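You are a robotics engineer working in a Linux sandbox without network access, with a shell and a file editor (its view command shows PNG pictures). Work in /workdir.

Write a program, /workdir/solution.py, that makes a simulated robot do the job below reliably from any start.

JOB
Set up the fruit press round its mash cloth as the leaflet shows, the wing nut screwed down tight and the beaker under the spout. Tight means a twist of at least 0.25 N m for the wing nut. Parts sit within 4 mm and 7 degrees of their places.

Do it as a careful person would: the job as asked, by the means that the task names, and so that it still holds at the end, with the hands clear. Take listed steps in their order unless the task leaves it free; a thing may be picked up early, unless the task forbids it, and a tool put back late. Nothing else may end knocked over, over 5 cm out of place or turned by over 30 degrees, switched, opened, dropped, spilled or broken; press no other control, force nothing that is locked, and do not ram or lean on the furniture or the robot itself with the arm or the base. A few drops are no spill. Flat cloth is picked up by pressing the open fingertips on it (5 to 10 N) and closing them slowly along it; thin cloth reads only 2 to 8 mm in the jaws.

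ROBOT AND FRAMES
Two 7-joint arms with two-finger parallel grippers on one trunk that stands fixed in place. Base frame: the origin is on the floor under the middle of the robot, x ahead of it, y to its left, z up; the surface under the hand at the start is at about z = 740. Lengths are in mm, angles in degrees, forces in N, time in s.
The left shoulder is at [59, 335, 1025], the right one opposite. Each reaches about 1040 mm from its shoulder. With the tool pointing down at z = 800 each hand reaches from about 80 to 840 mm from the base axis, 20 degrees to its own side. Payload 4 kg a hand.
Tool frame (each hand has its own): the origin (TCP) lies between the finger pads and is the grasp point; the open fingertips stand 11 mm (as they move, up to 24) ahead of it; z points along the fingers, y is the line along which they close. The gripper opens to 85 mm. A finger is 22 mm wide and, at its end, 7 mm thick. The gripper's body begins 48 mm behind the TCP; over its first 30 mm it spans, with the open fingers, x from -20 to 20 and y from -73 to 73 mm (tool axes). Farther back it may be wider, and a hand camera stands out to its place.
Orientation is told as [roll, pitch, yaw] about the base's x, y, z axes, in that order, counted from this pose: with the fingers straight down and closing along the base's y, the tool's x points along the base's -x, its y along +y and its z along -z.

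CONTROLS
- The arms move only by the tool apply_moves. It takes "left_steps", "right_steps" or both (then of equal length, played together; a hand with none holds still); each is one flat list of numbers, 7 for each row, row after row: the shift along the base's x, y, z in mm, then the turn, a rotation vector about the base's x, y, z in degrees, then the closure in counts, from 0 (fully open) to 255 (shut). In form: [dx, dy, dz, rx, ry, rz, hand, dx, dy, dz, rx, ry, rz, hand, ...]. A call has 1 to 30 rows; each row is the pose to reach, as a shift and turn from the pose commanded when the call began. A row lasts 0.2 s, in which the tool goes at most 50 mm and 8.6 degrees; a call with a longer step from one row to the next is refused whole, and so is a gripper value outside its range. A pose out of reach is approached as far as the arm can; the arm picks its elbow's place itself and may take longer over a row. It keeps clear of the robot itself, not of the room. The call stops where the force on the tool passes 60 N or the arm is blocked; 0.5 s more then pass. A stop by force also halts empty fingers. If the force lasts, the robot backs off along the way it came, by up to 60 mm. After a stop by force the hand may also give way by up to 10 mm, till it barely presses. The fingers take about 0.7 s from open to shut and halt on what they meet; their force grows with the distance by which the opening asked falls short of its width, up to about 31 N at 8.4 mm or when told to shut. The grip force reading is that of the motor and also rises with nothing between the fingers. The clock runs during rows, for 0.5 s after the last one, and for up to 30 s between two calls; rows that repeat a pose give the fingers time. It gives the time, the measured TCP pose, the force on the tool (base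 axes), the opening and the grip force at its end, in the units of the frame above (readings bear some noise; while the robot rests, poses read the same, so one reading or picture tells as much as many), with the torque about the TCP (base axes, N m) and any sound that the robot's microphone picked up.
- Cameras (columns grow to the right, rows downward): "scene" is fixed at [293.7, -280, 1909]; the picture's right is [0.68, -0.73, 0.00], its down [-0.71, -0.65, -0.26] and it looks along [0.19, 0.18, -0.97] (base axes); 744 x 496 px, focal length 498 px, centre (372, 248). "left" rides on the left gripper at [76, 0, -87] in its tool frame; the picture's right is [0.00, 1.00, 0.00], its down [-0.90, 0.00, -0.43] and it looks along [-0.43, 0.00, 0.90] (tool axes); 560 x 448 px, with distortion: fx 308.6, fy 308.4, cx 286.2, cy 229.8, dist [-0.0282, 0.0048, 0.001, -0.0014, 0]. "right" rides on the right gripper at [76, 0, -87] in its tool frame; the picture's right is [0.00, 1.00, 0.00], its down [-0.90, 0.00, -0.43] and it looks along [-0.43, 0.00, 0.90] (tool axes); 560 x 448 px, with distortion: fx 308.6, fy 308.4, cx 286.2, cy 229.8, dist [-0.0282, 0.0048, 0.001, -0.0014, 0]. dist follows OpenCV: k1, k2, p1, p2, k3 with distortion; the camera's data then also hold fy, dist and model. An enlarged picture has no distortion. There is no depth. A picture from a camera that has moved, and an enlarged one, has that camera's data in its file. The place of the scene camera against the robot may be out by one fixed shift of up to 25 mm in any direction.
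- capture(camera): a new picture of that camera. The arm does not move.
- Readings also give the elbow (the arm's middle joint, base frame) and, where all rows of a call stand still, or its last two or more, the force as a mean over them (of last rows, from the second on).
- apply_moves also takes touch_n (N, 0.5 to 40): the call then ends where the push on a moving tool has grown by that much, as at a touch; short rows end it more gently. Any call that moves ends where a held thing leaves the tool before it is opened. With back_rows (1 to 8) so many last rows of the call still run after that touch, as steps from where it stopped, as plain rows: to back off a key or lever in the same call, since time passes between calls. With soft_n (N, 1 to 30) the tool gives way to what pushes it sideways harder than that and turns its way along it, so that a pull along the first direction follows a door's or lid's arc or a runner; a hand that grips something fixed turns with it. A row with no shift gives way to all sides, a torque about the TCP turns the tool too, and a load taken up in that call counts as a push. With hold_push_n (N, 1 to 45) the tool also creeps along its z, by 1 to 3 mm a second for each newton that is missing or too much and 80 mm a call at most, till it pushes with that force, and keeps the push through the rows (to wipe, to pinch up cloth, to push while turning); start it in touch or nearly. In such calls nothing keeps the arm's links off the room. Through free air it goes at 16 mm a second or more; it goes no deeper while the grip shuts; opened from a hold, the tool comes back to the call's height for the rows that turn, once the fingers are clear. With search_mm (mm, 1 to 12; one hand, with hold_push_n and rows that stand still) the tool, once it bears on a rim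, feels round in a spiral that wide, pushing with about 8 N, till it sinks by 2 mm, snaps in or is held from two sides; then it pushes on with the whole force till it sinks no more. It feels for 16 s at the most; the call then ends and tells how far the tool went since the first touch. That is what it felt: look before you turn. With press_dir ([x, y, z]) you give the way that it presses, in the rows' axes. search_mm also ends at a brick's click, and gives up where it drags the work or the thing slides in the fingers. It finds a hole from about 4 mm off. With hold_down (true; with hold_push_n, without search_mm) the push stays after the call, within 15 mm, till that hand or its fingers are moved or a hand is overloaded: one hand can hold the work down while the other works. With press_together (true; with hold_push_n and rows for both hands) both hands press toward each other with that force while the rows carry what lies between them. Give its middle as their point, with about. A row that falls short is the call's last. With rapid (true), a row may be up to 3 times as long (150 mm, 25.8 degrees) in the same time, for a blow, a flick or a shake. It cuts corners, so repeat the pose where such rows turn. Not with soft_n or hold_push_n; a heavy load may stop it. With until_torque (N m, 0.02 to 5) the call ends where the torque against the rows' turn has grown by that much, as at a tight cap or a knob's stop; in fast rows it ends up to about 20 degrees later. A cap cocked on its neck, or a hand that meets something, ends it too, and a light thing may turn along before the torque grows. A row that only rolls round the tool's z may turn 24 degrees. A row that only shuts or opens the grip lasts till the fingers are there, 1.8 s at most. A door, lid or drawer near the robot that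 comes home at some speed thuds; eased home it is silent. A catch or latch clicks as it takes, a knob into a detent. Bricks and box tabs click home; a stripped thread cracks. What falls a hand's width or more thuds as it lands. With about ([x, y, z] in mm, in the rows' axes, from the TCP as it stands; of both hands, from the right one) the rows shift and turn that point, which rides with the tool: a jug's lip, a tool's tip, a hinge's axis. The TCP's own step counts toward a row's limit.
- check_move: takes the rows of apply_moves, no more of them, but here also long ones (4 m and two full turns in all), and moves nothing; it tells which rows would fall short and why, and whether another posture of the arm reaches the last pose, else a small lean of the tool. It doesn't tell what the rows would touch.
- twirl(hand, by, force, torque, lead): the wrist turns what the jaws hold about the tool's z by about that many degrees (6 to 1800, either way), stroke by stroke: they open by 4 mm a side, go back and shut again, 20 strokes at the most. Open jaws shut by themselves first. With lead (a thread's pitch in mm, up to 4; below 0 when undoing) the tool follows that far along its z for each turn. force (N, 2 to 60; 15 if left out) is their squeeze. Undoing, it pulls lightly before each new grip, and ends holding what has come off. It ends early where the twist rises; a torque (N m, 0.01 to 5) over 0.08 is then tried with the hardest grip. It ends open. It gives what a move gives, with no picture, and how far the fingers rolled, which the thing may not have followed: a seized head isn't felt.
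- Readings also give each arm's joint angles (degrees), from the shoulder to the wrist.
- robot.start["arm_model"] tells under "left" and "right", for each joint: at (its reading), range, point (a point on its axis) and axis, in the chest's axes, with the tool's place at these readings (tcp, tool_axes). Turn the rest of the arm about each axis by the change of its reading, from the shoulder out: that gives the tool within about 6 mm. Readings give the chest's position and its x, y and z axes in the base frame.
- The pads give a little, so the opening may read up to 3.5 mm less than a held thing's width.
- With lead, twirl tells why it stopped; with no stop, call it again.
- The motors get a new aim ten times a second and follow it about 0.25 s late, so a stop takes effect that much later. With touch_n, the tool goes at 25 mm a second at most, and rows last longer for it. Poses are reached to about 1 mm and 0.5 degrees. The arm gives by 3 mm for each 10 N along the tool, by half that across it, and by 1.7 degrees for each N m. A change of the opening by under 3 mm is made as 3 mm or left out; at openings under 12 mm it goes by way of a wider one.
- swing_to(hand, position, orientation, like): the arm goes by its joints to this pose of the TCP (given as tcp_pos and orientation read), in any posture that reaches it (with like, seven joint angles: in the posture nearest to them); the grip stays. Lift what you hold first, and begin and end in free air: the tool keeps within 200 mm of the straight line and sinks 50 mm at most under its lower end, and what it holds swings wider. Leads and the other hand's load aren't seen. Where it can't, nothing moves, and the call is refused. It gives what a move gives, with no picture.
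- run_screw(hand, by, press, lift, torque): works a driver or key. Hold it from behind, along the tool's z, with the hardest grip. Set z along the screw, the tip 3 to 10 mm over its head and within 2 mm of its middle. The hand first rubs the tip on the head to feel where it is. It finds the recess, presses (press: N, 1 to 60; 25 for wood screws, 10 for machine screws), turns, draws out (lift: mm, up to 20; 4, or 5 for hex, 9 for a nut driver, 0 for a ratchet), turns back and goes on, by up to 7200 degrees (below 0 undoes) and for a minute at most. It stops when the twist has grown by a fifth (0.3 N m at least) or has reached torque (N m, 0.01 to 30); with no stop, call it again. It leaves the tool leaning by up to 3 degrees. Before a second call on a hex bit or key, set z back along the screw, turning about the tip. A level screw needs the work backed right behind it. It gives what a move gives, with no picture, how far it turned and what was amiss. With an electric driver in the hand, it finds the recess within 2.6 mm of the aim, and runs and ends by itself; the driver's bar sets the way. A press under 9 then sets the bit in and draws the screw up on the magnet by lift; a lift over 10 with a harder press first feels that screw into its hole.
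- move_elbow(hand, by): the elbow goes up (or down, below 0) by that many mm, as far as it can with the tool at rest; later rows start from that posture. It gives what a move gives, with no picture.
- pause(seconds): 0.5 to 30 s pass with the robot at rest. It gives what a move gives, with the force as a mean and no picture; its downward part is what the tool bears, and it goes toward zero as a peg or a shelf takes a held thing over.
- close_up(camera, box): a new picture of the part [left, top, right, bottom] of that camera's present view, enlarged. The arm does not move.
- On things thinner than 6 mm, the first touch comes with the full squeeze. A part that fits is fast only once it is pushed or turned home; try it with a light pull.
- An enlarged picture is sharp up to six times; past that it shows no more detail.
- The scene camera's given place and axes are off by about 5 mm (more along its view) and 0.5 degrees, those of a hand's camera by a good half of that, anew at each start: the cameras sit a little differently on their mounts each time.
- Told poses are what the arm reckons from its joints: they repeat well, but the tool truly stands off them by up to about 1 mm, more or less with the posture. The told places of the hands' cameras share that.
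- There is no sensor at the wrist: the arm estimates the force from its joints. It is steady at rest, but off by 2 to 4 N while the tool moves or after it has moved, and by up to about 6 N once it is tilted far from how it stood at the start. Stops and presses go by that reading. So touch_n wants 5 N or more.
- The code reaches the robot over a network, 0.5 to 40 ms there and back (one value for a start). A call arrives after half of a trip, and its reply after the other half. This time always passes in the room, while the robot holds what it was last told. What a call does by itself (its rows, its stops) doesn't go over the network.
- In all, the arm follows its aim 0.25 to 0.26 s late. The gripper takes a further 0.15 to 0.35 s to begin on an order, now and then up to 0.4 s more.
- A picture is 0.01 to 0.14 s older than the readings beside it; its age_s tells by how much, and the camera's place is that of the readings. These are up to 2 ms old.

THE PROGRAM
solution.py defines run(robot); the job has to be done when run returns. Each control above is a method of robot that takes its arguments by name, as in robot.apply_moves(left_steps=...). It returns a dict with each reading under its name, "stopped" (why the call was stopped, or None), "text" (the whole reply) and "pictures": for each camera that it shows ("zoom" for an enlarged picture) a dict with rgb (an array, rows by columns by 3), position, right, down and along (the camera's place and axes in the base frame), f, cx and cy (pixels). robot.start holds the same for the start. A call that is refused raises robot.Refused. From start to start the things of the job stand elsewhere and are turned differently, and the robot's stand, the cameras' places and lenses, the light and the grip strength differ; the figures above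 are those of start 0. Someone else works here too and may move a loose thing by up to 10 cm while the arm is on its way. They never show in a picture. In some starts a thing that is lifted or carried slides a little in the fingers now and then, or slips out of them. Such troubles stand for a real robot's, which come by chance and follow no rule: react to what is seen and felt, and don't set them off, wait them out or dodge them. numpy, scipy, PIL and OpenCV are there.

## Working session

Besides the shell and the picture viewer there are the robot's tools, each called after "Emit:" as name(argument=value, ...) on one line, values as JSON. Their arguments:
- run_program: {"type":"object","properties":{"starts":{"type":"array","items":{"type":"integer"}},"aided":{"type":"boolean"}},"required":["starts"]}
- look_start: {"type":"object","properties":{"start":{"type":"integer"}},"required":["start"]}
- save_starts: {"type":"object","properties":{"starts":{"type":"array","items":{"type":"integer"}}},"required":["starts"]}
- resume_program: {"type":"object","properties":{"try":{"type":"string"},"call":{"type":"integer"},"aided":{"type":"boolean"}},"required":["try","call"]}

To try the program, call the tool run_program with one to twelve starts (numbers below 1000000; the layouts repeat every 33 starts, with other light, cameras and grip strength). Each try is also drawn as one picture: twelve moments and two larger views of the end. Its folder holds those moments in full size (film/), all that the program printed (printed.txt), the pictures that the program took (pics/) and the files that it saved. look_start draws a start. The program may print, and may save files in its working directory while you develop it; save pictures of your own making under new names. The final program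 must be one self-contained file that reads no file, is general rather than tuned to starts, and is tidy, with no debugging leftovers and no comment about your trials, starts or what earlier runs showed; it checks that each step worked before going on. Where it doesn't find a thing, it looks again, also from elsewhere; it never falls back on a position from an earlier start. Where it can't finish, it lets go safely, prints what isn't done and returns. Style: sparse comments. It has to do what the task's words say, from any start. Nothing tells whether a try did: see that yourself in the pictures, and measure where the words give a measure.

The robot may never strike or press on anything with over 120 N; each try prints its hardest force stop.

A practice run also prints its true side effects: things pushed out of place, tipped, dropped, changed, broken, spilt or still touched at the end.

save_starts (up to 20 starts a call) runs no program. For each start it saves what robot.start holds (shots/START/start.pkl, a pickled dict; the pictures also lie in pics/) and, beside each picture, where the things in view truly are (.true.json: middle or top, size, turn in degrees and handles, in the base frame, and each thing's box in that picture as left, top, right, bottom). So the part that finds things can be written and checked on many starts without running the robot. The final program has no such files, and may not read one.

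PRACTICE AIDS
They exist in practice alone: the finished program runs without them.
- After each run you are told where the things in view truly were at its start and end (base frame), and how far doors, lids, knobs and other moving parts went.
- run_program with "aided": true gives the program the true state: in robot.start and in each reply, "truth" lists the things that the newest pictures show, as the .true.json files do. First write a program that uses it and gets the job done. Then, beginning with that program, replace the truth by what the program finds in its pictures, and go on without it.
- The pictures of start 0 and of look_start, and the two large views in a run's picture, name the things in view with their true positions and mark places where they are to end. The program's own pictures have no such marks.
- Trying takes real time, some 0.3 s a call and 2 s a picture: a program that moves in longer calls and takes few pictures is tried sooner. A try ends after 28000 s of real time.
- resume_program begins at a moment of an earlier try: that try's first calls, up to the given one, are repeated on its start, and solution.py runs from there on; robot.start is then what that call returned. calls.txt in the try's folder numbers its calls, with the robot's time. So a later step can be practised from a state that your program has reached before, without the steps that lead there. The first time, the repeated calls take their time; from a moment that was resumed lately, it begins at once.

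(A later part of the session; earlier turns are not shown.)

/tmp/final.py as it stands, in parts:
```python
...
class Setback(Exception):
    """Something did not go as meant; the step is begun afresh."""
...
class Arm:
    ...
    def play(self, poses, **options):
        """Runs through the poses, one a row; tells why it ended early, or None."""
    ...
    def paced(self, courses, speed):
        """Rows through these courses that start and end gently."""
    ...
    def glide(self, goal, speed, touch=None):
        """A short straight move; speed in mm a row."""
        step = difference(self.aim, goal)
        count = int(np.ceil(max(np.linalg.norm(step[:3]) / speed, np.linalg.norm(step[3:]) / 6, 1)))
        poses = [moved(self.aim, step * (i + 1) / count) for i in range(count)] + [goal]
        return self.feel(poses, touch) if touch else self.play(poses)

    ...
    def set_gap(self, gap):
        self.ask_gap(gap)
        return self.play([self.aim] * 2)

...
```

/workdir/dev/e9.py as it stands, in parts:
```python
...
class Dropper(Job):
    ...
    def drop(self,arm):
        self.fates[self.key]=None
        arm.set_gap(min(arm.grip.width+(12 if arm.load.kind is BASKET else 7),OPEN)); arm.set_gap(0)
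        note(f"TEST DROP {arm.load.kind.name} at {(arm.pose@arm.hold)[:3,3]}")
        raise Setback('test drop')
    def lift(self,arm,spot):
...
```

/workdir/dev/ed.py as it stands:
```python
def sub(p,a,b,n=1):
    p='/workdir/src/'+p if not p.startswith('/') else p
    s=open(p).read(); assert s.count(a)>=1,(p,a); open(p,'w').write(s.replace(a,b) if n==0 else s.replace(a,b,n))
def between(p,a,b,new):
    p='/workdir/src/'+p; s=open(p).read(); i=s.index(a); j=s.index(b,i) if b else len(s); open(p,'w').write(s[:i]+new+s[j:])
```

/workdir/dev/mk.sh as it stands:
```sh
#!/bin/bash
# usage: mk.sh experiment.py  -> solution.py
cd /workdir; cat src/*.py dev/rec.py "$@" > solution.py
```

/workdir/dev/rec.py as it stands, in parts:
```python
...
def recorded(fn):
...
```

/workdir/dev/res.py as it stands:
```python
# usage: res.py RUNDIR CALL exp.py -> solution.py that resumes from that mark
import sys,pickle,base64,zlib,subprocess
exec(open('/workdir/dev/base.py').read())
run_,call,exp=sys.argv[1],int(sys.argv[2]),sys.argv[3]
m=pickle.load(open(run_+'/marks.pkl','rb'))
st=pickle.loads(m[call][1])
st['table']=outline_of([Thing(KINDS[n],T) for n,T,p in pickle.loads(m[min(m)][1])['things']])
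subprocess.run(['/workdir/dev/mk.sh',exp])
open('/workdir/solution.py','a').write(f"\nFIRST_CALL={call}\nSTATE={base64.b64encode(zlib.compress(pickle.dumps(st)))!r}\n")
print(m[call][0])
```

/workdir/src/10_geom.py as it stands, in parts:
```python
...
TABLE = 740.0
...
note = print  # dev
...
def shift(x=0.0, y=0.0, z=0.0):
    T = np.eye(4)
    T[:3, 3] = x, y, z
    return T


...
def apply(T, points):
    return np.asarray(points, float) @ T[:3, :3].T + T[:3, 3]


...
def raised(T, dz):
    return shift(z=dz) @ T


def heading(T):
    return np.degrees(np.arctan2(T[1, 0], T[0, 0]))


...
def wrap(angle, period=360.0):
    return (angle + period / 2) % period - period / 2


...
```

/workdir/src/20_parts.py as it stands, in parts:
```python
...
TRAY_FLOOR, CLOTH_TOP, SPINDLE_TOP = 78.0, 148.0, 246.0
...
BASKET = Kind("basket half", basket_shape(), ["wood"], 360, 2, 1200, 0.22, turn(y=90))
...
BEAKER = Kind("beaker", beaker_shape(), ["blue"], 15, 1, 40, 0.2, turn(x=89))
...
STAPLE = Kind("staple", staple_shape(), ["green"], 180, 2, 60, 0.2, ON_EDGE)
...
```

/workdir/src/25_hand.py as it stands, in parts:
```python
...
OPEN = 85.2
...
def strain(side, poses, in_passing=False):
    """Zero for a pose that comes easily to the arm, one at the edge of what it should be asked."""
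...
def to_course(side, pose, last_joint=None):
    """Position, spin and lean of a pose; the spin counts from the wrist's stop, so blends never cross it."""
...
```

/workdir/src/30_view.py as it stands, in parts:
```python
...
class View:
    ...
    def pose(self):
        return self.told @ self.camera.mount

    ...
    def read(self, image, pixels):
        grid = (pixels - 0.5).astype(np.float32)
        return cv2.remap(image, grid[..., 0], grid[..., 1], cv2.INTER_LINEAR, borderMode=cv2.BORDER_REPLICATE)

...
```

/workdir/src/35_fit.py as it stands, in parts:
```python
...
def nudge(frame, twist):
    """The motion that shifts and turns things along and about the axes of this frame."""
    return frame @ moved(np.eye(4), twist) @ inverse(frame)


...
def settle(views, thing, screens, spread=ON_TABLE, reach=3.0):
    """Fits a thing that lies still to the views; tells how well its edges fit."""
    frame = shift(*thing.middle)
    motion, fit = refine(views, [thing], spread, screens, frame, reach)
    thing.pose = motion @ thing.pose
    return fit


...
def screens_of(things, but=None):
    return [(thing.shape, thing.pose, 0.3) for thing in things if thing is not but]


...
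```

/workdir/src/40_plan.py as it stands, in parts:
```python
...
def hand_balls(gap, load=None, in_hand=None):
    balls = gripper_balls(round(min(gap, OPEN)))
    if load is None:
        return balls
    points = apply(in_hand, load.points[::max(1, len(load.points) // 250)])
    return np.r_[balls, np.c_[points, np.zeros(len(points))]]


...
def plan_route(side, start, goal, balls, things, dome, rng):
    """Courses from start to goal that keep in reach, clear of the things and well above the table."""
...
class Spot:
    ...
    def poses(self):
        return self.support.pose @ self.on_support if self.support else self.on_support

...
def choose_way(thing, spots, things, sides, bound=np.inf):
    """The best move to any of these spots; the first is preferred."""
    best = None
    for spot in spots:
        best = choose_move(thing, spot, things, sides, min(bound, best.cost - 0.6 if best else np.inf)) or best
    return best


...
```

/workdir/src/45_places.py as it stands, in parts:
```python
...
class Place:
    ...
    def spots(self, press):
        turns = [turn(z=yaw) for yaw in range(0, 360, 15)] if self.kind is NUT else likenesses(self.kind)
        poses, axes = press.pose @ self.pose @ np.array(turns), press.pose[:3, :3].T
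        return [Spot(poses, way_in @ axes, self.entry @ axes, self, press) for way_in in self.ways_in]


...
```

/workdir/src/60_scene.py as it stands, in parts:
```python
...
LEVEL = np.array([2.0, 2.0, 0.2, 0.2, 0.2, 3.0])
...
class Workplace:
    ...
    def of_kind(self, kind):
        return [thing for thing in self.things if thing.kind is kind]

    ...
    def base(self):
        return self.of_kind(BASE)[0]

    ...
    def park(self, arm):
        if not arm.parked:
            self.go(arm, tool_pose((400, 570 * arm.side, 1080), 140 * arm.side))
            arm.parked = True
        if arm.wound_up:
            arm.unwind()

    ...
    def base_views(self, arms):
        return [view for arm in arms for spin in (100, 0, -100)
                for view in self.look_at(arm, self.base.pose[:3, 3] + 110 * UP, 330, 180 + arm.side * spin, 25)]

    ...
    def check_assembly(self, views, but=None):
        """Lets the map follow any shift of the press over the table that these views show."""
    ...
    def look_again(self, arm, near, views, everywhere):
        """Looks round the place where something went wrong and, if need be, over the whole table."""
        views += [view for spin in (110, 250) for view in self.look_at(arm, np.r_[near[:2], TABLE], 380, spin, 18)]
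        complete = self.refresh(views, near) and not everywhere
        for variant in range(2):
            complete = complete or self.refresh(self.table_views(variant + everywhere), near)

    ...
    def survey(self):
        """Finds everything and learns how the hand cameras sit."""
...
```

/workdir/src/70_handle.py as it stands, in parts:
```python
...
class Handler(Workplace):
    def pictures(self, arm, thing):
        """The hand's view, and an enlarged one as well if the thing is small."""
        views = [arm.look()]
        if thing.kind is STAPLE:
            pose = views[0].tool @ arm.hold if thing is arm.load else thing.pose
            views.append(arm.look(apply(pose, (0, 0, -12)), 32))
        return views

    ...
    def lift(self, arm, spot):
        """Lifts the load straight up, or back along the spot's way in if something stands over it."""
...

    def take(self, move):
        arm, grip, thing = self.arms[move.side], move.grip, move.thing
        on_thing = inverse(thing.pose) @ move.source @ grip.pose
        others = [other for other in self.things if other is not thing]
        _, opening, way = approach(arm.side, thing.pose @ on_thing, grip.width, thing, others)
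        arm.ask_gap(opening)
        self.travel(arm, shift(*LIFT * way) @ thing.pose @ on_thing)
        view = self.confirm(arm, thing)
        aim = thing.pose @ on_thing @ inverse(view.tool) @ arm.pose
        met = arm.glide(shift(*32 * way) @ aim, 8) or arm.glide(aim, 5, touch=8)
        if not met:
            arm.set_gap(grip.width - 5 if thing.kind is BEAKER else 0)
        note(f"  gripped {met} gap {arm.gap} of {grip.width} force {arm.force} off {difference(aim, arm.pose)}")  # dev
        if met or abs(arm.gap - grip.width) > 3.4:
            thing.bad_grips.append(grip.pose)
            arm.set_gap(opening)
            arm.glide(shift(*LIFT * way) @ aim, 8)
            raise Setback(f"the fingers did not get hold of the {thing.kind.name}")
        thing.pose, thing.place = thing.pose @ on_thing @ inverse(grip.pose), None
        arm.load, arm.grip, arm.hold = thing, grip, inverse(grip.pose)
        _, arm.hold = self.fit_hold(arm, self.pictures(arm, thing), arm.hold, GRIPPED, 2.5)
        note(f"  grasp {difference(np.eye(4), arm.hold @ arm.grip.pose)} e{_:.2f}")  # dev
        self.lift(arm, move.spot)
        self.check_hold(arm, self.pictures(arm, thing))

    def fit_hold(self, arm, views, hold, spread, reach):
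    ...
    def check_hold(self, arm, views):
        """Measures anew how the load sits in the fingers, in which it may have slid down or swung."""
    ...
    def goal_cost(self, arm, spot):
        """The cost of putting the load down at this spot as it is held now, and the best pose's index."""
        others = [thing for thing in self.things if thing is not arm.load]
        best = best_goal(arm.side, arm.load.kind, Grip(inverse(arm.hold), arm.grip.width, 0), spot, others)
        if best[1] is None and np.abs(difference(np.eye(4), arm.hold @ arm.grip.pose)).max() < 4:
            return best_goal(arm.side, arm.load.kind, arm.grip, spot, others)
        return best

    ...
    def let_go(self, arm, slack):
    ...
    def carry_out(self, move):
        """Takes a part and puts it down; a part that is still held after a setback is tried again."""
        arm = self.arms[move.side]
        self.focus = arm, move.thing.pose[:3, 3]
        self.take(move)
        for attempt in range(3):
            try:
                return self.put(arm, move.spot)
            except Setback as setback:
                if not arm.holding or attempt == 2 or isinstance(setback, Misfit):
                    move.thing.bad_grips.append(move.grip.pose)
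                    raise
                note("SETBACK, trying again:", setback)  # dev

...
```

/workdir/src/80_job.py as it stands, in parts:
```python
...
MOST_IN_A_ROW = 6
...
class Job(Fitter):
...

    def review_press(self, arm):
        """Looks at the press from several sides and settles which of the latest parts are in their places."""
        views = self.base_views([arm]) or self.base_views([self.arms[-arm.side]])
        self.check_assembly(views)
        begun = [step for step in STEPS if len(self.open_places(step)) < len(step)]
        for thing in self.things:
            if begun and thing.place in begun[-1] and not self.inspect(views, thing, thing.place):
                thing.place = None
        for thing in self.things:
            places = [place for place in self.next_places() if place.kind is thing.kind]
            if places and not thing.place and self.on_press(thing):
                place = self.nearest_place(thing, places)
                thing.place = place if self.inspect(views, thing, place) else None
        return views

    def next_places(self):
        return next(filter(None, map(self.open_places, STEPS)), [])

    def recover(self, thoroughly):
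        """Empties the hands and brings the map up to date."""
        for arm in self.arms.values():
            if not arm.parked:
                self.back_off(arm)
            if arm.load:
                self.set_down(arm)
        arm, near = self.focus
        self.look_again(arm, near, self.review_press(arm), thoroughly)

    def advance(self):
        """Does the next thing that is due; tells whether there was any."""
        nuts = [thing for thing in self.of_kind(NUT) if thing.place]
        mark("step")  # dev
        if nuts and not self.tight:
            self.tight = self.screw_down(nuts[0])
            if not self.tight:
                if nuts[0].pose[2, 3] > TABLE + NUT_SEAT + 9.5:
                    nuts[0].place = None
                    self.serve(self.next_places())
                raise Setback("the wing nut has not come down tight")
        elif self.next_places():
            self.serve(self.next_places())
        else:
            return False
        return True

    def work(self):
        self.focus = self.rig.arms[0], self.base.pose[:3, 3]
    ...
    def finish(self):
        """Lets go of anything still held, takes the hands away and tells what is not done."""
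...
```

```bash
cd /workdir; grep -n "def wrap" -A3 src/10_geom.py; grep -n "def heading" -A3 src/10_geom.py; cat > /tmp/ed3.py <<'EOF'
exec(open('/workdir/dev/ed.py').read())
sub('70_handle.py','''    def take(self, move):
        arm, grip, thing = self.arms[move.side], move.grip, move.thing
''','''    def grasp(self, move):
        arm, grip, thing = self.arms[move.side], move.grip, move.thing
        self.focus = arm, thing.pose[:3, 3]
''')
sub('70_handle.py','''        self.lift(arm, move.spot)
        self.check_hold(arm, self.pictures(arm, thing))
''','')
sub('70_handle.py','''        self.focus = arm, move.thing.pose[:3, 3]
        self.take(move)
''','''        self.grasp(move)
        self.lift(arm, move.spot)
        self.check_hold(arm, self.pictures(arm, move.thing))
''')
sub('80_job.py','''    def next_places(self):
''','''    def skew(self, pose):
        return wrap(heading(pose) - heading(self.base.pose), 180)

    def square_staple(self, staple):
        """Turns a staple that has worked round in its holes back, without lifting it."""
        place = staple.place
        move = choose_way(staple, place.spots(self.base), self.things, dict.fromkeys(self.arms, 0))
        if move:
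            arm = self.arms[move.side]
            self.grasp(move)
            held = arm.pose @ arm.hold
            note(f"SQUARE {arm.name} by {-self.skew(held):.1f} width {move.grip.width}")  # dev
            arm.glide(nudge(held, [0, 0, 0, 0, 0, -self.skew(held)]) @ arm.aim, 2)
            staple.pose, staple.place = arm.pose @ arm.hold, place
            self.let_go(arm, move.spot.slack)

    def square_staples(self, views):
        staples = [staple for staple in self.of_kind(STAPLE) if staple.place]
        for staple in staples:
            settle(views, staple, screens_of(self.things, staple), LEVEL, 2.5)
        note("  staples", np.array([self.skew(staple.pose) for staple in staples]))  # dev
        for staple in staples:
            if abs(self.skew(staple.pose)) > 4 and len(staple.bad_grips) < 3:
                self.square_staple(staple)

    def next_places(self):
''')
sub('80_job.py','''        arm, near = self.focus
        self.look_again(arm, near, self.review_press(arm), thoroughly)
''','''        arm, near = self.focus
        views = self.review_press(arm)
        self.look_again(arm, near, views, thoroughly)
        if not thoroughly:
            self.square_staples(views)
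''')
sub('80_job.py','''        else:
            return False
        return True
''','''        else:
            views = self.base_views([self.focus[0]])
            self.check_assembly(views)
            self.square_staples(views)
            return False
        return True
''')
EOF
python /tmp/ed3.py; cat dev/t_creep2.py; cat dev/measure.py
```

```text
72:def wrap(angle, period=360.0):
73-    return (angle + period / 2) % period - period / 2
74-
75-
64:def heading(T):
65-    return np.degrees(np.arctan2(T[1, 0], T[0, 0]))
66-
67-
exec(open('/workdir/dev/base.py').read())
import os
for d in sorted(glob.glob('/workdir/runs/04[0-9]*')+glob.glob('/workdir/runs/03[3-7]*')):
    if not os.path.exists(d+'/marks.pkl') or not os.path.exists(d+'/notes.txt'): continue
    try:
        R=Run(os.path.basename(d)); N=open(d+'/notes.txt').read().splitlines()
        P=[int(l[1:l.index(']')]) for l in N if 'nut at' in l][-1:]
        S=[int(l[1:l.index(']')]) for l in N if 'VERIFY staple' in l]
        if not P or not S: continue
        things,cams,_=R.state(P[0]); V=[R.view(p) for p in P]
    except Exception as e: continue
    base=[t for t in things if t.kind is BASE][0]; out=[]
    for t in things:
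        if t.kind is STAPLE and t.place:
            best=[]
            for yaw in (-6,0,6):
                c=Thing(STAPLE,base.pose@t.place.pose@turn(z=yaw)); f=settle(V,c,screens_of(things,t),LEVEL,1.5); best.append((round(float(f),2),round(float(wrap(heading(c.pose)-heading(base.pose),180)),1)))
            out.append(max(best))
    print(os.path.basename(d),'dt %.0f'%(R.reading(P[-1])['clock']-R.reading(S[0])['clock']),out,flush=True)
import re,sys,numpy as np
for line in sys.stdin:
    if 'at the end' not in line: continue
    it=[(n.strip(),np.array([float(x),float(y),float(z)]),float(a)) for n,x,y,z,a in re.findall(r'(?:: |; )([a-z ]+) middle \[([-\d.]+), ([-\d.]+), ([-\d.]+)\], turned ([-\d.]+)',line)]
    b=[i for i in it if i[0]=='press base'][0]; a=np.radians(b[2]); R=np.array([[np.cos(a),np.sin(a)],[-np.sin(a),np.cos(a)]])
    ideal={'basket half':([(33,0,864),(-33,0,864)],180),'locking staple':([(0,76,899),(0,-76,899)],180),'half board':([(28,0,901),(-28,0,901)],180),
      'notched block':([(0,24,918),(0,-24,918),(24,0,932),(-24,0,932)],90),'pressure plate':([(0,0,952)],0),'wing nut':([(0,0,977)],0),'juice beaker':([(0,-126,780)],0)}
    worst=(0,''),(0,''); n=0
    for name,p,yaw in it:
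        if name in ideal:
            q=np.r_[R@(p-b[1])[:2]-[0,27.5],p[2]]; d=min(np.linalg.norm(q-np.array(t)) for t in ideal[name][0]); per=ideal[name][1]
            ang=abs((yaw-b[2]+per/2)%per-per/2) if per else 0; worst=max(worst[0],(round(d,1),name)),max(worst[1],(ang,name)); n+=1
    print(n,'parts; worst',worst)
```

```bash
cd /workdir; cat > /tmp/ed4.py <<'EOF'
exec(open('/workdir/dev/ed.py').read())
sub('80_job.py','''    def review_press(self, arm):
        """Looks at the press from several sides and settles which of the latest parts are in their places."""
        views = self.base_views([arm]) or self.base_views([self.arms[-arm.side]])
        self.check_assembly(views)
''','''    def press_views(self, arm):
        views = self.base_views([arm]) or self.base_views([self.arms[-arm.side]])
        self.check_assembly(views)
        return views

    def review_press(self, arm):
        """Looks at the press from several sides and settles which of the latest parts are in their places."""
        views = self.press_views(arm)
''')
sub('80_job.py','''            views = self.base_views([self.focus[0]])
            self.check_assembly(views)
            self.square_staples(views)
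''','''            self.square_staples(self.press_views(self.focus[0]))
''')
sub('80_job.py',''' > 4 and len(staple.bad_grips) < 3:''',''' > 4:''')
EOF
python /tmp/ed4.py
cat > dev/e13.py <<'EOF'
def exp(robot):
    job=Job(robot); job.focus=job.rig.arms[1], job.base.pose[:3,3]
    mark('recover'); job.recover(False)
    job.work(); job.finish()
run=recorded(exp)
EOF
python dev/res.py runs/044_start104 329 dev/e13.py
```

```text
recover
```

Emit:
resume_program(try="044_start104", call=329)

```text
start 104: the program ran to its end; ended at 1155 s after 251 calls; force stops 0; side effects: none; picture: runs/045_start104/film.png
truly, at the start (base frame, mm): press base middle [612.0, -41.0, 863.0], turned -94.0 degrees; basket half middle [603.0, 150.0, 786.0], turned -87.0 degrees; locking staple middle [578.0, -217.0, 767.0], turned -103.0 degrees; basket half middle [716.0, 306.0, 786.0], turned -44.0 degrees; locking staple middle [564.0, -280.0, 767.0], turned -103.0 degrees; half board middle [387.0, 118.0, 753.0], turned -16.0 degrees; half board middle [495.0, 364.0, 753.0], turned -136.0 degrees; notched block middle [416.0, -199.0, 750.0], turned 64.0 degrees; notched block middle [668.0, -269.0, 750.0], turned -62.0 degrees; notched block middle [490.0, -243.0, 750.0], turned 133.0 degrees; notched block middle [378.0, -520.0, 750.0], turned 100.0 degrees; pressure plate middle [516.0, -497.0, 750.0], turned 67.0 degrees; juice beaker middle [424.0, -394.0, 766.0], turned -14.0 degrees; wing nut middle [617.0, -531.0, 755.0], turned 74.0 degrees; staple block middle [571.0, -248.0, 755.0], turned -103.0 degrees
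truly, at the end (base frame, mm): press base middle [612.0, -41.0, 863.0], turned -94.0 degrees; basket half middle [642.0, -9.0, 864.0], turned 86.0 degrees; locking staple middle [716.0, -47.0, 899.0], turned -93.0 degrees; basket half middle [638.0, -75.0, 864.0], turned -93.0 degrees; locking staple middle [564.0, -37.0, 899.0], turned -92.0 degrees; half board middle [638.0, -71.0, 901.0], turned -94.0 degrees; half board middle [642.0, -15.0, 901.0], turned 87.0 degrees; notched block middle [640.0, -20.0, 932.0], turned 177.0 degrees; notched block middle [638.0, -67.0, 932.0], turned 178.0 degrees; notched block middle [664.0, -44.0, 918.0], turned 87.0 degrees; notched block middle [616.0, -42.0, 918.0], turned 87.0 degrees; pressure plate middle [639.0, -43.0, 952.0], turned -116.0 degrees; juice beaker middle [515.0, -34.0, 780.0], turned 52.0 degrees; wing nut middle [640.0, -43.0, 977.0], turned -22.0 degrees
The fruit press is set up.
MB 248 calls 580 real time 539 cpu 61
```

```bash
cd /workdir; grep -n "MARK rec\|SEEK\|FOUND\|SETBACK\|===\|staples\|SQUARE\|VERIFY" runs/045_start104/notes.txt | cut -c1-190; python dev/res.py runs/044_start104 606 dev/e13.py
```

```text
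1:[329] MARK recover
6:[336] VERIFY lower block 0.8 mm 0.5 deg e0.77/0.77
25:[340] FOUND on wood notched block [ 676.11 -147.33  761.1 ] -147 t90
26:[340]   staples [0.89 0.7 ]
28:[340] === detour notched block right cost 6.5 width 80 lean 30 clock 678.0
42:[356] === lower block right cost 1.2 width 14 lean 16 clock 735.8
61:[375] VERIFY lower block 0.2 mm 0.3 deg e0.87/0.77
64:[375] === upper block right cost 0.9 width 14 lean 4 clock 765.2
83:[394] VERIFY upper block 0.0 mm 0.2 deg e0.86/0.77
86:[394] === upper block left cost 1.2 width 14 lean 12 clock 796.3
106:[414] VERIFY upper block 0.5 mm 0.2 deg e0.87/0.77
109:[414] === pressure plate right cost 0.7 width 30 lean 8 clock 829.1
127:[434] VERIFY pressure plate 0.7 mm 0.0 deg e0.82/0.76
130:[434] === wing nut right cost 0.4 width 27.2 lean 8 clock 868.0
148:[455] VERIFY wing nut 0.7 mm 0.0 deg e0.69/0.63
151:[455] === screw right lean 10 cost 0.30
182:[551] === beaker right cost 0.6 width 50 lean 24 clock 1106.2
201:[571] VERIFY beaker 0.5 mm 0.0 deg e0.95/0.88
209:[578]   staples [0.97 0.3 ]
recover
```

Emit:
resume_program(try="044_start104", call=606)

```text
start 104: the program ran to its end; ended at 1471 s after 11 calls; force stops 0; side effects: none; picture: runs/046_start104/film.png
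truly, at the start (base frame, mm): press base middle [612.0, -41.0, 863.0], turned -94.0 degrees; basket half middle [603.0, 150.0, 786.0], turned -87.0 degrees; locking staple middle [578.0, -217.0, 767.0], turned -103.0 degrees; basket half middle [716.0, 306.0, 786.0], turned -44.0 degrees; locking staple middle [564.0, -280.0, 767.0], turned -103.0 degrees; half board middle [387.0, 118.0, 753.0], turned -16.0 degrees; half board middle [495.0, 364.0, 753.0], turned -136.0 degrees; notched block middle [416.0, -199.0, 750.0], turned 64.0 degrees; notched block middle [668.0, -269.0, 750.0], turned -62.0 degrees; notched block middle [490.0, -243.0, 750.0], turned 133.0 degrees; notched block middle [378.0, -520.0, 750.0], turned 100.0 degrees; pressure plate middle [516.0, -497.0, 750.0], turned 67.0 degrees; juice beaker middle [424.0, -394.0, 766.0], turned -14.0 degrees; wing nut middle [617.0, -531.0, 755.0], turned 74.0 degrees; staple block middle [571.0, -248.0, 755.0], turned -103.0 degrees
truly, at the end (base frame, mm): press base middle [557.0, -7.0, 863.0], turned -90.0 degrees; basket half middle [584.0, 27.0, 864.0], turned 91.0 degrees; locking staple middle [661.0, -5.0, 899.0], turned -87.0 degrees; basket half middle [586.0, -39.0, 864.0], turned -90.0 degrees; locking staple middle [510.0, -6.0, 899.0], turned -85.0 degrees; half board middle [607.0, -21.0, 901.0], turned -37.0 degrees; half board middle [563.0, 13.0, 901.0], turned 142.0 degrees; notched block middle [641.0, -19.0, 925.0], turned 178.0 degrees; notched block middle [497.0, -132.0, 747.0], turned -1.0 degrees; notched block middle [490.0, -243.0, 750.0], turned 133.0 degrees; notched block middle [570.0, -23.0, 918.0], turned 143.0 degrees; pressure plate middle [516.0, -497.0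, 750.0], turned 67.0 degrees; juice beaker middle [424.0, -394.0, 766.0], turned -14.0 degrees; wing nut middle [617.0, -531.0, 755.0], turned 74.0 degrees; staple block middle [571.0, -248.0, 755.0], turned -103.0 degrees; leaflet middle [869.0, -404.0, 873.0], turned -91.0 degrees
Traceback (most recent call last):
  File "solution.py", line 2747, in run
    try: fn(r)
         ~~^^^
  File "solution.py", line 2754, in exp
    mark('recover'); job.recover(False)
                     ~~~~~~~~~~~^^^^^^^
  File "solution.py", line 2623, in recover
    views = self.review_press(arm)
  File "solution.py", line 2575, in review_press
    views = self.press_views(arm)
  File "solution.py", line 2570, in press_views
    self.check_assembly(views)
    ~~~~~~~~~~~~~~~~~~~^^^^^^^
  File "solution.py", line 1999, in check_assembly
    raise Setback("the press is not where it was")
<run_path>.Setback: the press is not where it was
MB 172 calls 617 real time 21 cpu 5
```

View /workdir/runs/046_start104/film.png

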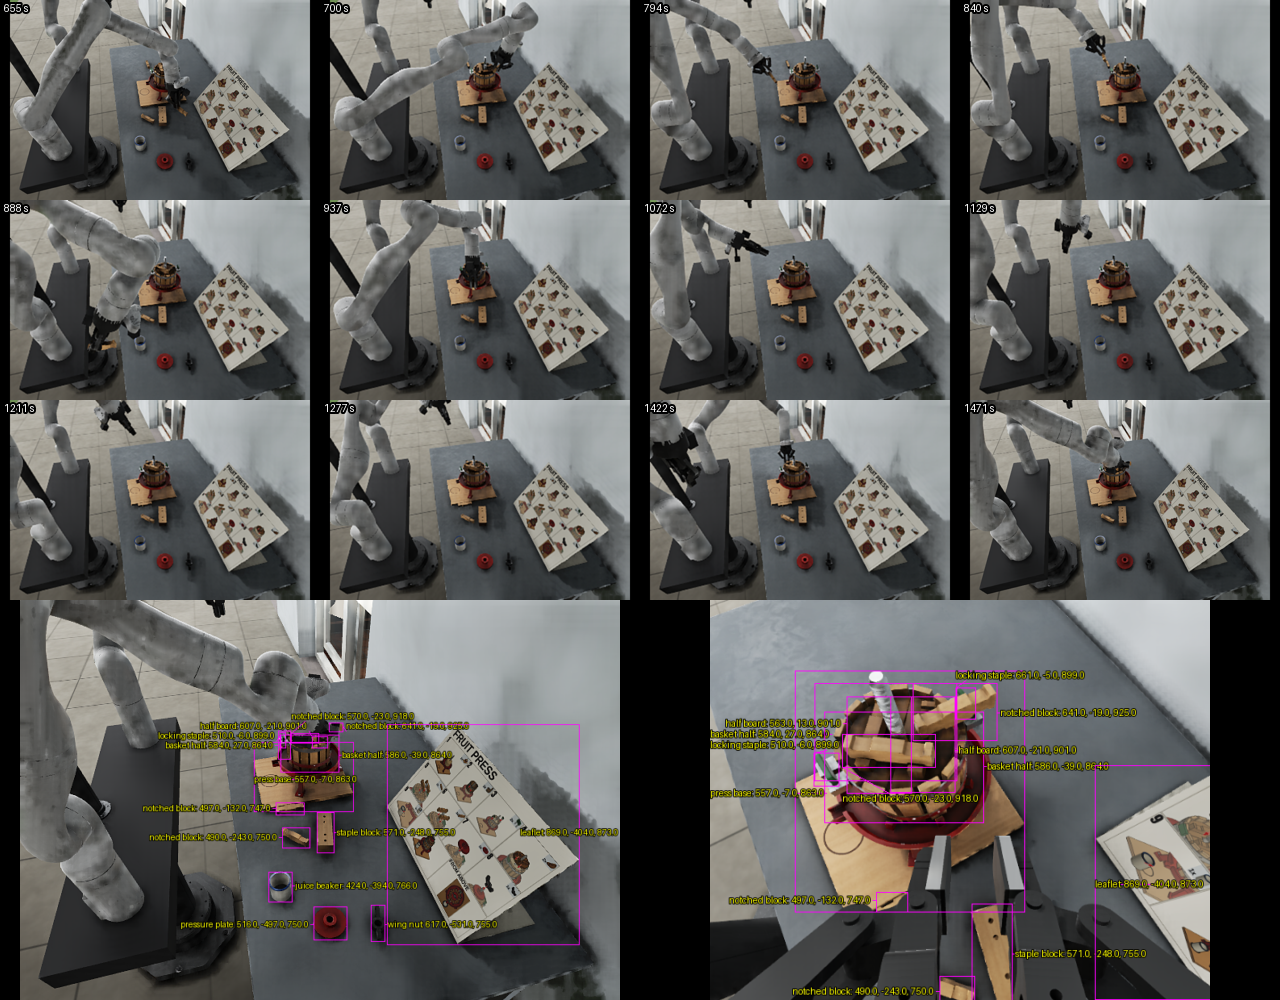

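```bash
cd /workdir; cat runs/046_start104/notes.txt | head; ls runs/046_start104; head -5 runs/046_start104/calls.txt | cut -c1-200; tail -15 runs/046_start104/calls.txt | cut -c1-200; grep -n "^ *60[3-8]" runs/044_start104/calls.txt | cut -c1-200; grep -n "PRESS MOVED" runs/044_start104/notes.txt
```

```text
[606] MARK recover
[608]     go left [-19.2, 14.7, 22.0, 83.9, -5.7, 82.7, 81.2] 1448.0
[609] unwind [19.9, -14.9, 40.8, 85.6, -0.6, 117.5, -116.9] [-194.63  159.68  139.77  -10.74   21.18 -174.04] 1456.1
[611]     go right [62.0, 24.2, 5.5, 96.2, 50.2, 55.8, -100.1] 1463.3
[613]     go right [-8.1, 13.2, -37.7, 105.5, 12.8, 28.5, -5.6] 1466.3
[615]     go right [-49.4, 39.9, -74.3, 102.8, 10.0, 31.7, 44.1] 1468.3
[616] elbow 71 [-22.0, 21.3, -24.3, 103.7, -46.4, 42.4, 92.1] [ 0.26 -0.13 -0.07 -0.02 -0.24 -0.11] 1471.2
[617]   assembly [-0.29 -0.16 -0.15 -0.02 -0.04  0.08] e0.18
[617]   assembly [ 0.22  0.95  0.04 -0.01  0.03  2.58] e0.40
[617] Traceback (most recent call last):
calls.txt
film
film.png
log.pkl
marks.pkl
notes.txt
p_0_left.png
p_612_right.png
p_614_right.png
p_617_right.png
pics
printed.txt
solution.py
1 5.0 s apply_moves
2 11.1 s apply_moves
3 11.1 s capture
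4 13.7 s apply_moves
5 13.7 s capture
603 1438.2 s apply_moves
604 1439.5 s apply_moves
605 1441.8 s apply_moves
606 1441.8 s capture
607 1443.3 s pause
608 1448.0 s apply_moves
609 1456.1 s swing_to
610 1462.7 s apply_moves
611 1463.3 s apply_moves
612 1463.4 s capture
613 1466.3 s apply_moves
614 1466.3 s capture
615 1468.3 s apply_moves
616 1471.2 s move_elbow
617 1471.2 s capture
603:603 1510.2 s apply_moves
604:604 1511.5 s apply_moves
605:605 1513.8 s apply_moves
606:606 1513.8 s capture
607:607 1516.1 s pause
608:608 1519.1 s apply_moves
```

```bash
cd /workdir; cat > dev/e14.py <<'EOF'
MOST_SECONDS=2600; MOST_IN_A_ROW=4
class Tester(Job):
    offset=0; count=0
    def skew(self,pose): return super().skew(pose)-self.offset
    def twist(self):
        for s in self.of_kind(STAPLE):
            self.offset=self.dice.choice([-7,7]); note('TEST TWIST',self.offset)
            try: self.square_staple(s)
            finally: self.offset=0
            s.pose=self.base.pose@s.place.pose
    def serve(self,places):
        super().serve(places)
        if places[0].kind is BEAKER and not self.next_places() and not self.twisted: self.twisted=True; self.twist()
    def drop(self,arm):
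        arm.set_gap(min(arm.grip.width+(12 if arm.load.kind is BASKET else 7),OPEN)); arm.set_gap(0)
        note(f"TEST DROP {arm.load.kind.name} at {(inverse(self.base.pose)@arm.pose@arm.hold)[:3,3]}")
        raise Setback('test drop')
    def put(self,arm,spot):
        n=sum(bool(t.place) for t in self.things)
        if spot.place and n in self.drops:
            self.drops.remove(n)
            index=self.goal_cost(arm,spot)[1]
            entry=shift(*spot.way_in[0])@spot.poses[index]
            lowest=apply(entry,arm.load.shape.corners)[:,2].min()
            pose=raised(entry,min(TABLE+SPINDLE_TOP+10-lowest,130)*(self.dice.uniform()<0.7))@inverse(arm.hold)
            if strain(arm.side,pose)>0.95: pose=entry@inverse(arm.hold)
            route=plan_route(arm.side,arm.course,to_course(arm.side,pose),hand_balls(arm.gap,arm.load.shape,arm.hold),[t for t in self.things if t is not arm.load],self.base.pose[:2,3],self.rng)
            self.park(self.arms[-arm.side])
            rows=arm.paced(route,15)
            r=np.array([np.linalg.norm(apply(p@arm.hold,arm.load.shape.middle)[:2]-self.base.pose[:2,3]) for p in rows])
            want=self.dice.uniform(0,150); k=int(np.argmax(r<want)) if (r<want).any() else len(rows)
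            arm.play(rows[:k+1]); self.drop(arm)
        return super().put(arm,spot)
def exp(robot):
    job=Tester(robot); job.dice=np.random.default_rng(int(abs(job.rig.arms[0].pose[0,3]*1000))+SALT); job.twisted=False
    job.drops=[int(job.dice.choice([4,5])),int(job.dice.choice([6,7,8,9])),int(job.dice.choice([2,3,6,7,8,9,10,11]))]
    if 'STATE' not in globals(): job.survey()
    job.work(); job.finish()
SALT=int(__import__('time').time())%1000
run=recorded(exp)
EOF
dev/mk.sh dev/e14.py; cp -r src keep/src_047
```

```text
(no output)
```

Emit:
run_program(starts=[0,3,7,10,15,20])

```text
start 0: the program ran to its end; ended at 838 s after 405 calls; force stops 0; side effects: none; picture: runs/047_start0/film.png
truly, at the start (base frame, mm): press base middle [626.0, -43.0, 863.0], turned -88.0 degrees; basket half middle [565.0, 147.0, 786.0], turned -82.0 degrees; locking staple middle [561.0, -223.0, 767.0], turned -107.0 degrees; basket half middle [635.0, 293.0, 786.0], turned 71.0 degrees; locking staple middle [542.0, -285.0, 767.0], turned -107.0 degrees; half board middle [402.0, 99.0, 753.0], turned -171.0 degrees; half board middle [433.0, 345.0, 753.0], turned -169.0 degrees; notched block middle [399.0, -41.0, 750.0], turned 79.0 degrees; notched block middle [452.0, -412.0, 750.0], turned -135.0 degrees; notched block middle [450.0, -255.0, 750.0], turned 156.0 degrees; notched block middle [519.0, -443.0, 750.0], turned 91.0 degrees; pressure plate middle [422.0, -517.0, 750.0], turned -137.0 degrees; juice beaker middle [690.0, -372.0, 766.0], turned 23.0 degrees; wing nut middle [566.0, -403.0, 755.0], turned -77.0 degrees; staple block middle [551.0, -254.0, 755.0], turned -107.0 degrees
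truly, at the end (base frame, mm): press base middle [684.0, -44.0, 863.0], turned -89.0 degrees; basket half middle [713.0, -77.0, 864.0], turned -89.0 degrees; locking staple middle [637.0, -46.0, 899.0], turned 90.0 degrees; basket half middle [712.0, -11.0, 864.0], turned 92.0 degrees; locking staple middle [788.0, -42.0, 899.0], turned -90.0 degrees; half board middle [694.0, -101.0, 923.0], turned -101.0 degrees; half board middle [433.0, 345.0, 753.0], turned -169.0 degrees; notched block middle [399.0, -41.0, 750.0], turned 79.0 degrees; notched block middle [452.0, -412.0, 750.0], turned -135.0 degrees; notched block middle [450.0, -255.0, 750.0], turned 156.0 degrees; notched block middle [519.0, -443.0, 750.0], turned 91.0 degrees; pressure plate middle [422.0, -517.0, 750.0], turned -137.0 degrees; juice beaker middle [690.0, -372.0, 766.0], turned 23.0 degrees; wing nut middle [566.0, -403.0, 755.0], turned -77.0 degrees
Setback: test drop
Setback: the staple did not come up
Setback: test drop
Setback: the half board could not be taken to its place from where it lay
Setback: the half board could not be taken to its place from where it lay
Setback: the half board could not be taken to its place from where it lay
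Not done: half board, half board, lower block, lower block, upper block, upper block, pressure plate, wing nut, beaker, tightening the wing nut
MB 308 calls 405 real time 1045 cpu 221

start 3: the program ran to its end; ended at 513 s after 217 calls; force stops 0; side effects: none; picture: runs/047_start3/film.png
truly, at the start (base frame, mm): press base middle [643.0, 11.0, 863.0], turned -89.0 degrees; basket half middle [722.0, 201.0, 786.0], turned -82.0 degrees; locking staple middle [646.0, -183.0, 767.0], turned -127.0 degrees; basket half middle [754.0, 351.0, 786.0], turned 38.0 degrees; locking staple middle [608.0, -233.0, 767.0], turned -127.0 degrees; half board middle [450.0, -38.0, 753.0], turned 12.0 degrees; half board middle [497.0, 303.0, 753.0], turned 75.0 degrees; notched block middle [481.0, -145.0, 750.0], turned 178.0 degrees; notched block middle [530.0, -217.0, 750.0], turned -71.0 degrees; notched block middle [499.0, -321.0, 750.0], turned 131.0 degrees; notched block middle [732.0, -372.0, 750.0], turned 24.0 degrees; pressure plate middle [539.0, -425.0, 750.0], turned -24.0 degrees; juice beaker middle [854.0, -68.0, 766.0], turned -165.0 degrees; wing nut middle [629.0, -302.0, 755.0], turned 5.0 degrees; staple block middle [627.0, -208.0, 755.0], turned -127.0 degrees
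truly, at the end (base frame, mm): press base middle [643.0, 11.0, 863.0], turned -89.0 degrees; basket half middle [671.0, -21.0, 864.0], turned -89.0 degrees; locking staple middle [596.0, 44.0, 757.0], turned -156.0 degrees; basket half middle [670.0, 43.0, 864.0], turned 91.0 degrees; locking staple middle [607.0, -234.0, 767.0], turned -127.0 degrees; half board middle [450.0, -38.0, 753.0], turned 12.0 degrees; half board middle [497.0, 303.0, 753.0], turned 75.0 degrees; notched block middle [481.0, -145.0, 750.0], turned 178.0 degrees; notched block middle [530.0, -217.0, 750.0], turned -71.0 degrees; notched block middle [499.0, -321.0, 750.0], turned 131.0 degrees; notched block middle [732.0, -372.0, 750.0], turned 24.0 degrees; pressure plate middle [539.0, -425.0, 750.0], turned -24.0 degrees; juice beaker middle [854.0, -68.0, 766.0], turned -165.0 degrees; wing nut middle [629.0, -302.0, 755.0], turned 5.0 degrees
Setback: the basket half is not where it was
Setback: test drop
Setback: the staple could not be taken to its place from where it lay
Setback: the staple could not be taken to its place from where it lay
Setback: the staple could not be taken to its place from where it lay
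Not done: staple, staple, half board, half board, lower block, lower block, upper block, upper block, pressure plate, wing nut, beaker, tightening the wing nut
MB 298 calls 217 real time 643 cpu 128

start 7: the program ran to its end; ended at 1641 s after 514 calls; force stops 0; side effects: none; picture: runs/047_start7/film.png
truly, at the start (base frame, mm): press base middle [637.0, 91.0, 863.0], turned -94.0 degrees; basket half middle [647.0, 295.0, 786.0], turned 112.0 degrees; locking staple middle [746.0, -93.0, 767.0], turned -115.0 degrees; basket half middle [680.0, 475.0, 786.0], turned -100.0 degrees; locking staple middle [719.0, -151.0, 767.0], turned -115.0 degrees; half board middle [483.0, 283.0, 753.0], turned -95.0 degrees; half board middle [471.0, 464.0, 753.0], turned -150.0 degrees; notched block middle [416.0, 154.0, 750.0], turned 49.0 degrees; notched block middle [439.0, 59.0, 750.0], turned -88.0 degrees; notched block middle [437.0, -124.0, 750.0], turned 30.0 degrees; notched block middle [463.0, -216.0, 750.0], turned -24.0 degrees; pressure plate middle [472.0, -334.0, 750.0], turned -85.0 degrees; juice beaker middle [555.0, -122.0, 766.0], turned 5.0 degrees; wing nut middle [601.0, -216.0, 755.0], turned 151.0 degrees
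truly, at the end (base frame, mm): press base middle [637.0, 91.0, 863.0], turned -94.0 degrees; basket half middle [667.0, 122.0, 864.0], turned 86.0 degrees; locking staple middle [740.0, 83.0, 899.0], turned -95.0 degrees; basket half middle [662.0, 56.0, 864.0], turned -94.0 degrees; locking staple middle [589.0, 94.0, 899.0], turned -94.0 degrees; half board middle [641.0, 42.0, 923.0], turned -100.0 degrees; half board middle [667.0, 117.0, 901.0], turned 86.0 degrees; notched block middle [416.0, 154.0, 750.0], turned 49.0 degrees; notched block middle [439.0, 59.0, 750.0], turned -88.0 degrees; notched block middle [437.0, -124.0, 750.0], turned 30.0 degrees; notched block middle [463.0, -216.0, 750.0], turned -24.0 degrees; pressure plate middle [472.0, -334.0, 750.0], turned -85.0 degrees; juice beaker middle [555.0, -122.0, 766.0], turned 5.0 degrees; wing nut middle [601.0, -216.0, 755.0], turned 151.0 degrees
Setback: test drop
Setback: no half board is in sight
Setback: no half board is in sight
Setback: no half board is in sight
Not done: half board, lower block, lower block, upper block, upper block, pressure plate, wing nut, beaker, tightening the wing nut
MB 326 calls 514 real time 2160 cpu 852

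start 10: the program ran to its end; ended at 716 s after 273 calls; force stops 0; side effects: none; picture: runs/047_start10/film.png
truly, at the start (base frame, mm): press base middle [508.0, -38.0, 863.0], turned -90.0 degrees; basket half middle [637.0, 171.0, 786.0], turned 71.0 degrees; locking staple middle [619.0, -222.0, 767.0], turned -84.0 degrees; basket half middle [719.0, 332.0, 786.0], turned -130.0 degrees; locking staple middle [625.0, -286.0, 767.0], turned -84.0 degrees; half board middle [409.0, 186.0, 753.0], turned 155.0 degrees; half board middle [437.0, 399.0, 753.0], turned -100.0 degrees; notched block middle [360.0, -353.0, 750.0], turned -121.0 degrees; notched block middle [434.0, -254.0, 750.0], turned -51.0 degrees; notched block middle [639.0, -433.0, 750.0], turned -153.0 degrees; notched block middle [519.0, -252.0, 750.0], turned -110.0 degrees; pressure plate middle [455.0, -346.0, 750.0], turned 87.0 degrees; juice beaker middle [474.0, -482.0, 766.0], turned 75.0 degrees; wing nut middle [732.0, -257.0, 755.0], turned 14.0 degrees; staple block middle [622.0, -254.0, 755.0], turned -84.0 degrees
truly, at the end (base frame, mm): press base middle [508.0, -38.0, 863.0], turned -90.0 degrees; basket half middle [536.0, -6.0, 864.0], turned 90.0 degrees; locking staple middle [612.0, -38.0, 899.0], turned -91.0 degrees; basket half middle [536.0, -71.0, 864.0], turned -90.0 degrees; locking staple middle [459.0, -39.0, 899.0], turned -90.0 degrees; half board middle [535.0, -67.0, 901.0], turned -90.0 degrees; half board middle [455.0, 156.0, 757.0], turned -46.0 degrees; notched block middle [360.0, -353.0, 750.0], turned -121.0 degrees; notched block middle [434.0, -254.0, 750.0], turned -51.0 degrees; notched block middle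 [639.0, -433.0, 750.0], turned -153.0 degrees; notched block middle [519.0, -252.0, 750.0], turned -110.0 degrees; pressure plate middle [455.0, -346.0, 750.0], turned 87.0 degrees; juice beaker middle [474.0, -482.0, 766.0], turned 75.0 degrees; wing nut middle [732.0, -257.0, 755.0], turned 14.0 degrees
Setback: test drop
Setback: the half board could not be taken to its place from where it lay
Setback: the half board could not be taken to its place from where it lay
Setback: the half board could not be taken to its place from where it lay
Not done: half board, lower block, lower block, upper block, upper block, pressure plate, wing nut, beaker, tightening the wing nut
MB 298 calls 273 real time 968 cpu 248

start 15: the program ran to its end; ended at 1115 s after 435 calls; force stops 0; side effects: none; picture: runs/047_start15/film.png
truly, at the start (base frame, mm): press base middle [630.0, 71.0, 863.0], turned -96.0 degrees; basket half middle [545.0, 252.0, 786.0], turned -93.0 degrees; locking staple middle [637.0, -181.0, 767.0], turned -104.0 degrees; basket half middle [637.0, 372.0, 786.0], turned 82.0 degrees; locking staple middle [621.0, -243.0, 767.0], turned -104.0 degrees; half board middle [399.0, 95.0, 753.0], turned 55.0 degrees; half board middle [487.0, 394.0, 753.0], turned -173.0 degrees; notched block middle [485.0, -109.0, 750.0], turned -1.0 degrees; notched block middle [558.0, -188.0, 750.0], turned -74.0 degrees; notched block middle [571.0, -367.0, 750.0], turned -60.0 degrees; notched block middle [697.0, -338.0, 750.0], turned 162.0 degrees; pressure plate middle [405.0, -410.0, 750.0], turned -65.0 degrees; juice beaker middle [447.0, -223.0, 766.0], turned -19.0 degrees; wing nut middle [717.0, -152.0, 755.0], turned 80.0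 degrees; staple block middle [629.0, -212.0, 755.0], turned -104.0 degrees
truly, at the end (base frame, mm): press base middle [630.0, 71.0, 863.0], turned -96.0 degrees; basket half middle [655.0, 36.0, 864.0], turned -97.0 degrees; locking staple middle [735.0, 60.0, 899.0], turned -97.0 degrees; basket half middle [663.0, 102.0, 864.0], turned 83.0 degrees; locking staple middle [584.0, 78.0, 899.0], turned 83.0 degrees; half board middle [410.0, -9.0, 753.0], turned -109.0 degrees; half board middle [661.0, 96.0, 901.0], turned 84.0 degrees; notched block middle [485.0, -109.0, 750.0], turned -1.0 degrees; notched block middle [558.0, -188.0, 750.0], turned -74.0 degrees; notched block middle [571.0, -367.0, 750.0], turned -60.0 degrees; notched block middle [697.0, -338.0, 750.0], turned 162.0 degrees; pressure plate middle [405.0, -410.0, 750.0], turned -65.0 degrees; juice beaker middle [447.0, -223.0, 766.0], turned -19.0 degrees; wing nut middle [717.0, -152.0, 755.0], turned 80.0 degrees
Setback: test drop
Setback: the half board is not where it was
Setback: the half board did not come up
Setback: test drop
Setback: the half board could not be taken to its place from where it lay
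Setback: the half board could not be taken to its place from where it lay
Setback: the half board could not be taken to its place from where it lay
Not done: half board, lower block, lower block, upper block, upper block, pressure plate, wing nut, beaker, tightening the wing nut
MB 300 calls 435 real time 1381 cpu 382

start 20: the program ran to its end; ended at 675 s after 274 calls; force stops 0; side effects: none; picture: runs/047_start20/film.png
truly, at the start (base frame, mm): press base middle [553.0, 30.0, 863.0], turned -90.0 degrees; basket half middle [693.0, 241.0, 786.0], turned -90.0 degrees; locking staple middle [643.0, -195.0, 767.0], turned -89.0 degrees; basket half middle [637.0, 379.0, 786.0], turned -149.0 degrees; locking staple middle [644.0, -259.0, 767.0], turned -89.0 degrees; half board middle [493.0, 261.0, 753.0], turned 94.0 degrees; half board middle [437.0, 371.0, 753.0], turned -16.0 degrees; notched block middle [541.0, -224.0, 750.0], turned 172.0 degrees; notched block middle [389.0, -317.0, 750.0], turned 43.0 degrees; notched block middle [726.0, -154.0, 750.0], turned -52.0 degrees; notched block middle [421.0, -139.0, 750.0], turned -167.0 degrees; pressure plate middle [525.0, -461.0, 750.0], turned 31.0 degrees; juice beaker middle [568.0, -150.0, 766.0], turned -139.0 degrees; wing nut middle [419.0, -203.0, 755.0], turned 161.0 degrees; staple block middle [643.0, -227.0, 755.0], turned -89.0 degrees
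truly, at the end (base frame, mm): press base middle [553.0, 30.0, 863.0], turned -90.0 degrees; basket half middle [580.0, -3.0, 864.0], turned -90.0 degrees; locking staple middle [656.0, 30.0, 899.0], turned -89.0 degrees; basket half middle [579.0, 62.0, 864.0], turned 90.0 degrees; locking staple middle [504.0, 30.0, 899.0], turned -89.0 degrees; half board middle [515.0, 164.0, 753.0], turned -83.0 degrees; half board middle [437.0, 371.0, 753.0], turned -16.0 degrees; notched block middle [541.0, -224.0, 750.0], turned 172.0 degrees; notched block middle [389.0, -317.0, 750.0], turned 43.0 degrees; notched block middle [726.0, -154.0, 750.0], turned -52.0 degrees; notched block middle [421.0, -139.0, 750.0], turned -167.0 degrees; pressure plate middle [525.0, -461.0, 750.0], turned 31.0 degrees; juice beaker middle [568.0, -150.0, 766.0], turned -139.0 degrees; wing nut middle [419.0, -203.0, 755.0], turned 161.0 degrees
Setback: the arm was stopped: stopped in row 4 (left hand): the held thing left the tool; the commanded pose is now the measured one
Setback: test drop
Setback: the staple could not be taken to its place from where it lay
Setback: the staple could not be taken to its place from where it lay
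Setback: the staple could not be taken to its place from where it lay
Not done: staple, staple, half board, half board, lower block, lower block, upper block, upper block, pressure plate, wing nut, beaker, tightening the wing nut
MB 298 calls 274 real time 881 cpu 216
```

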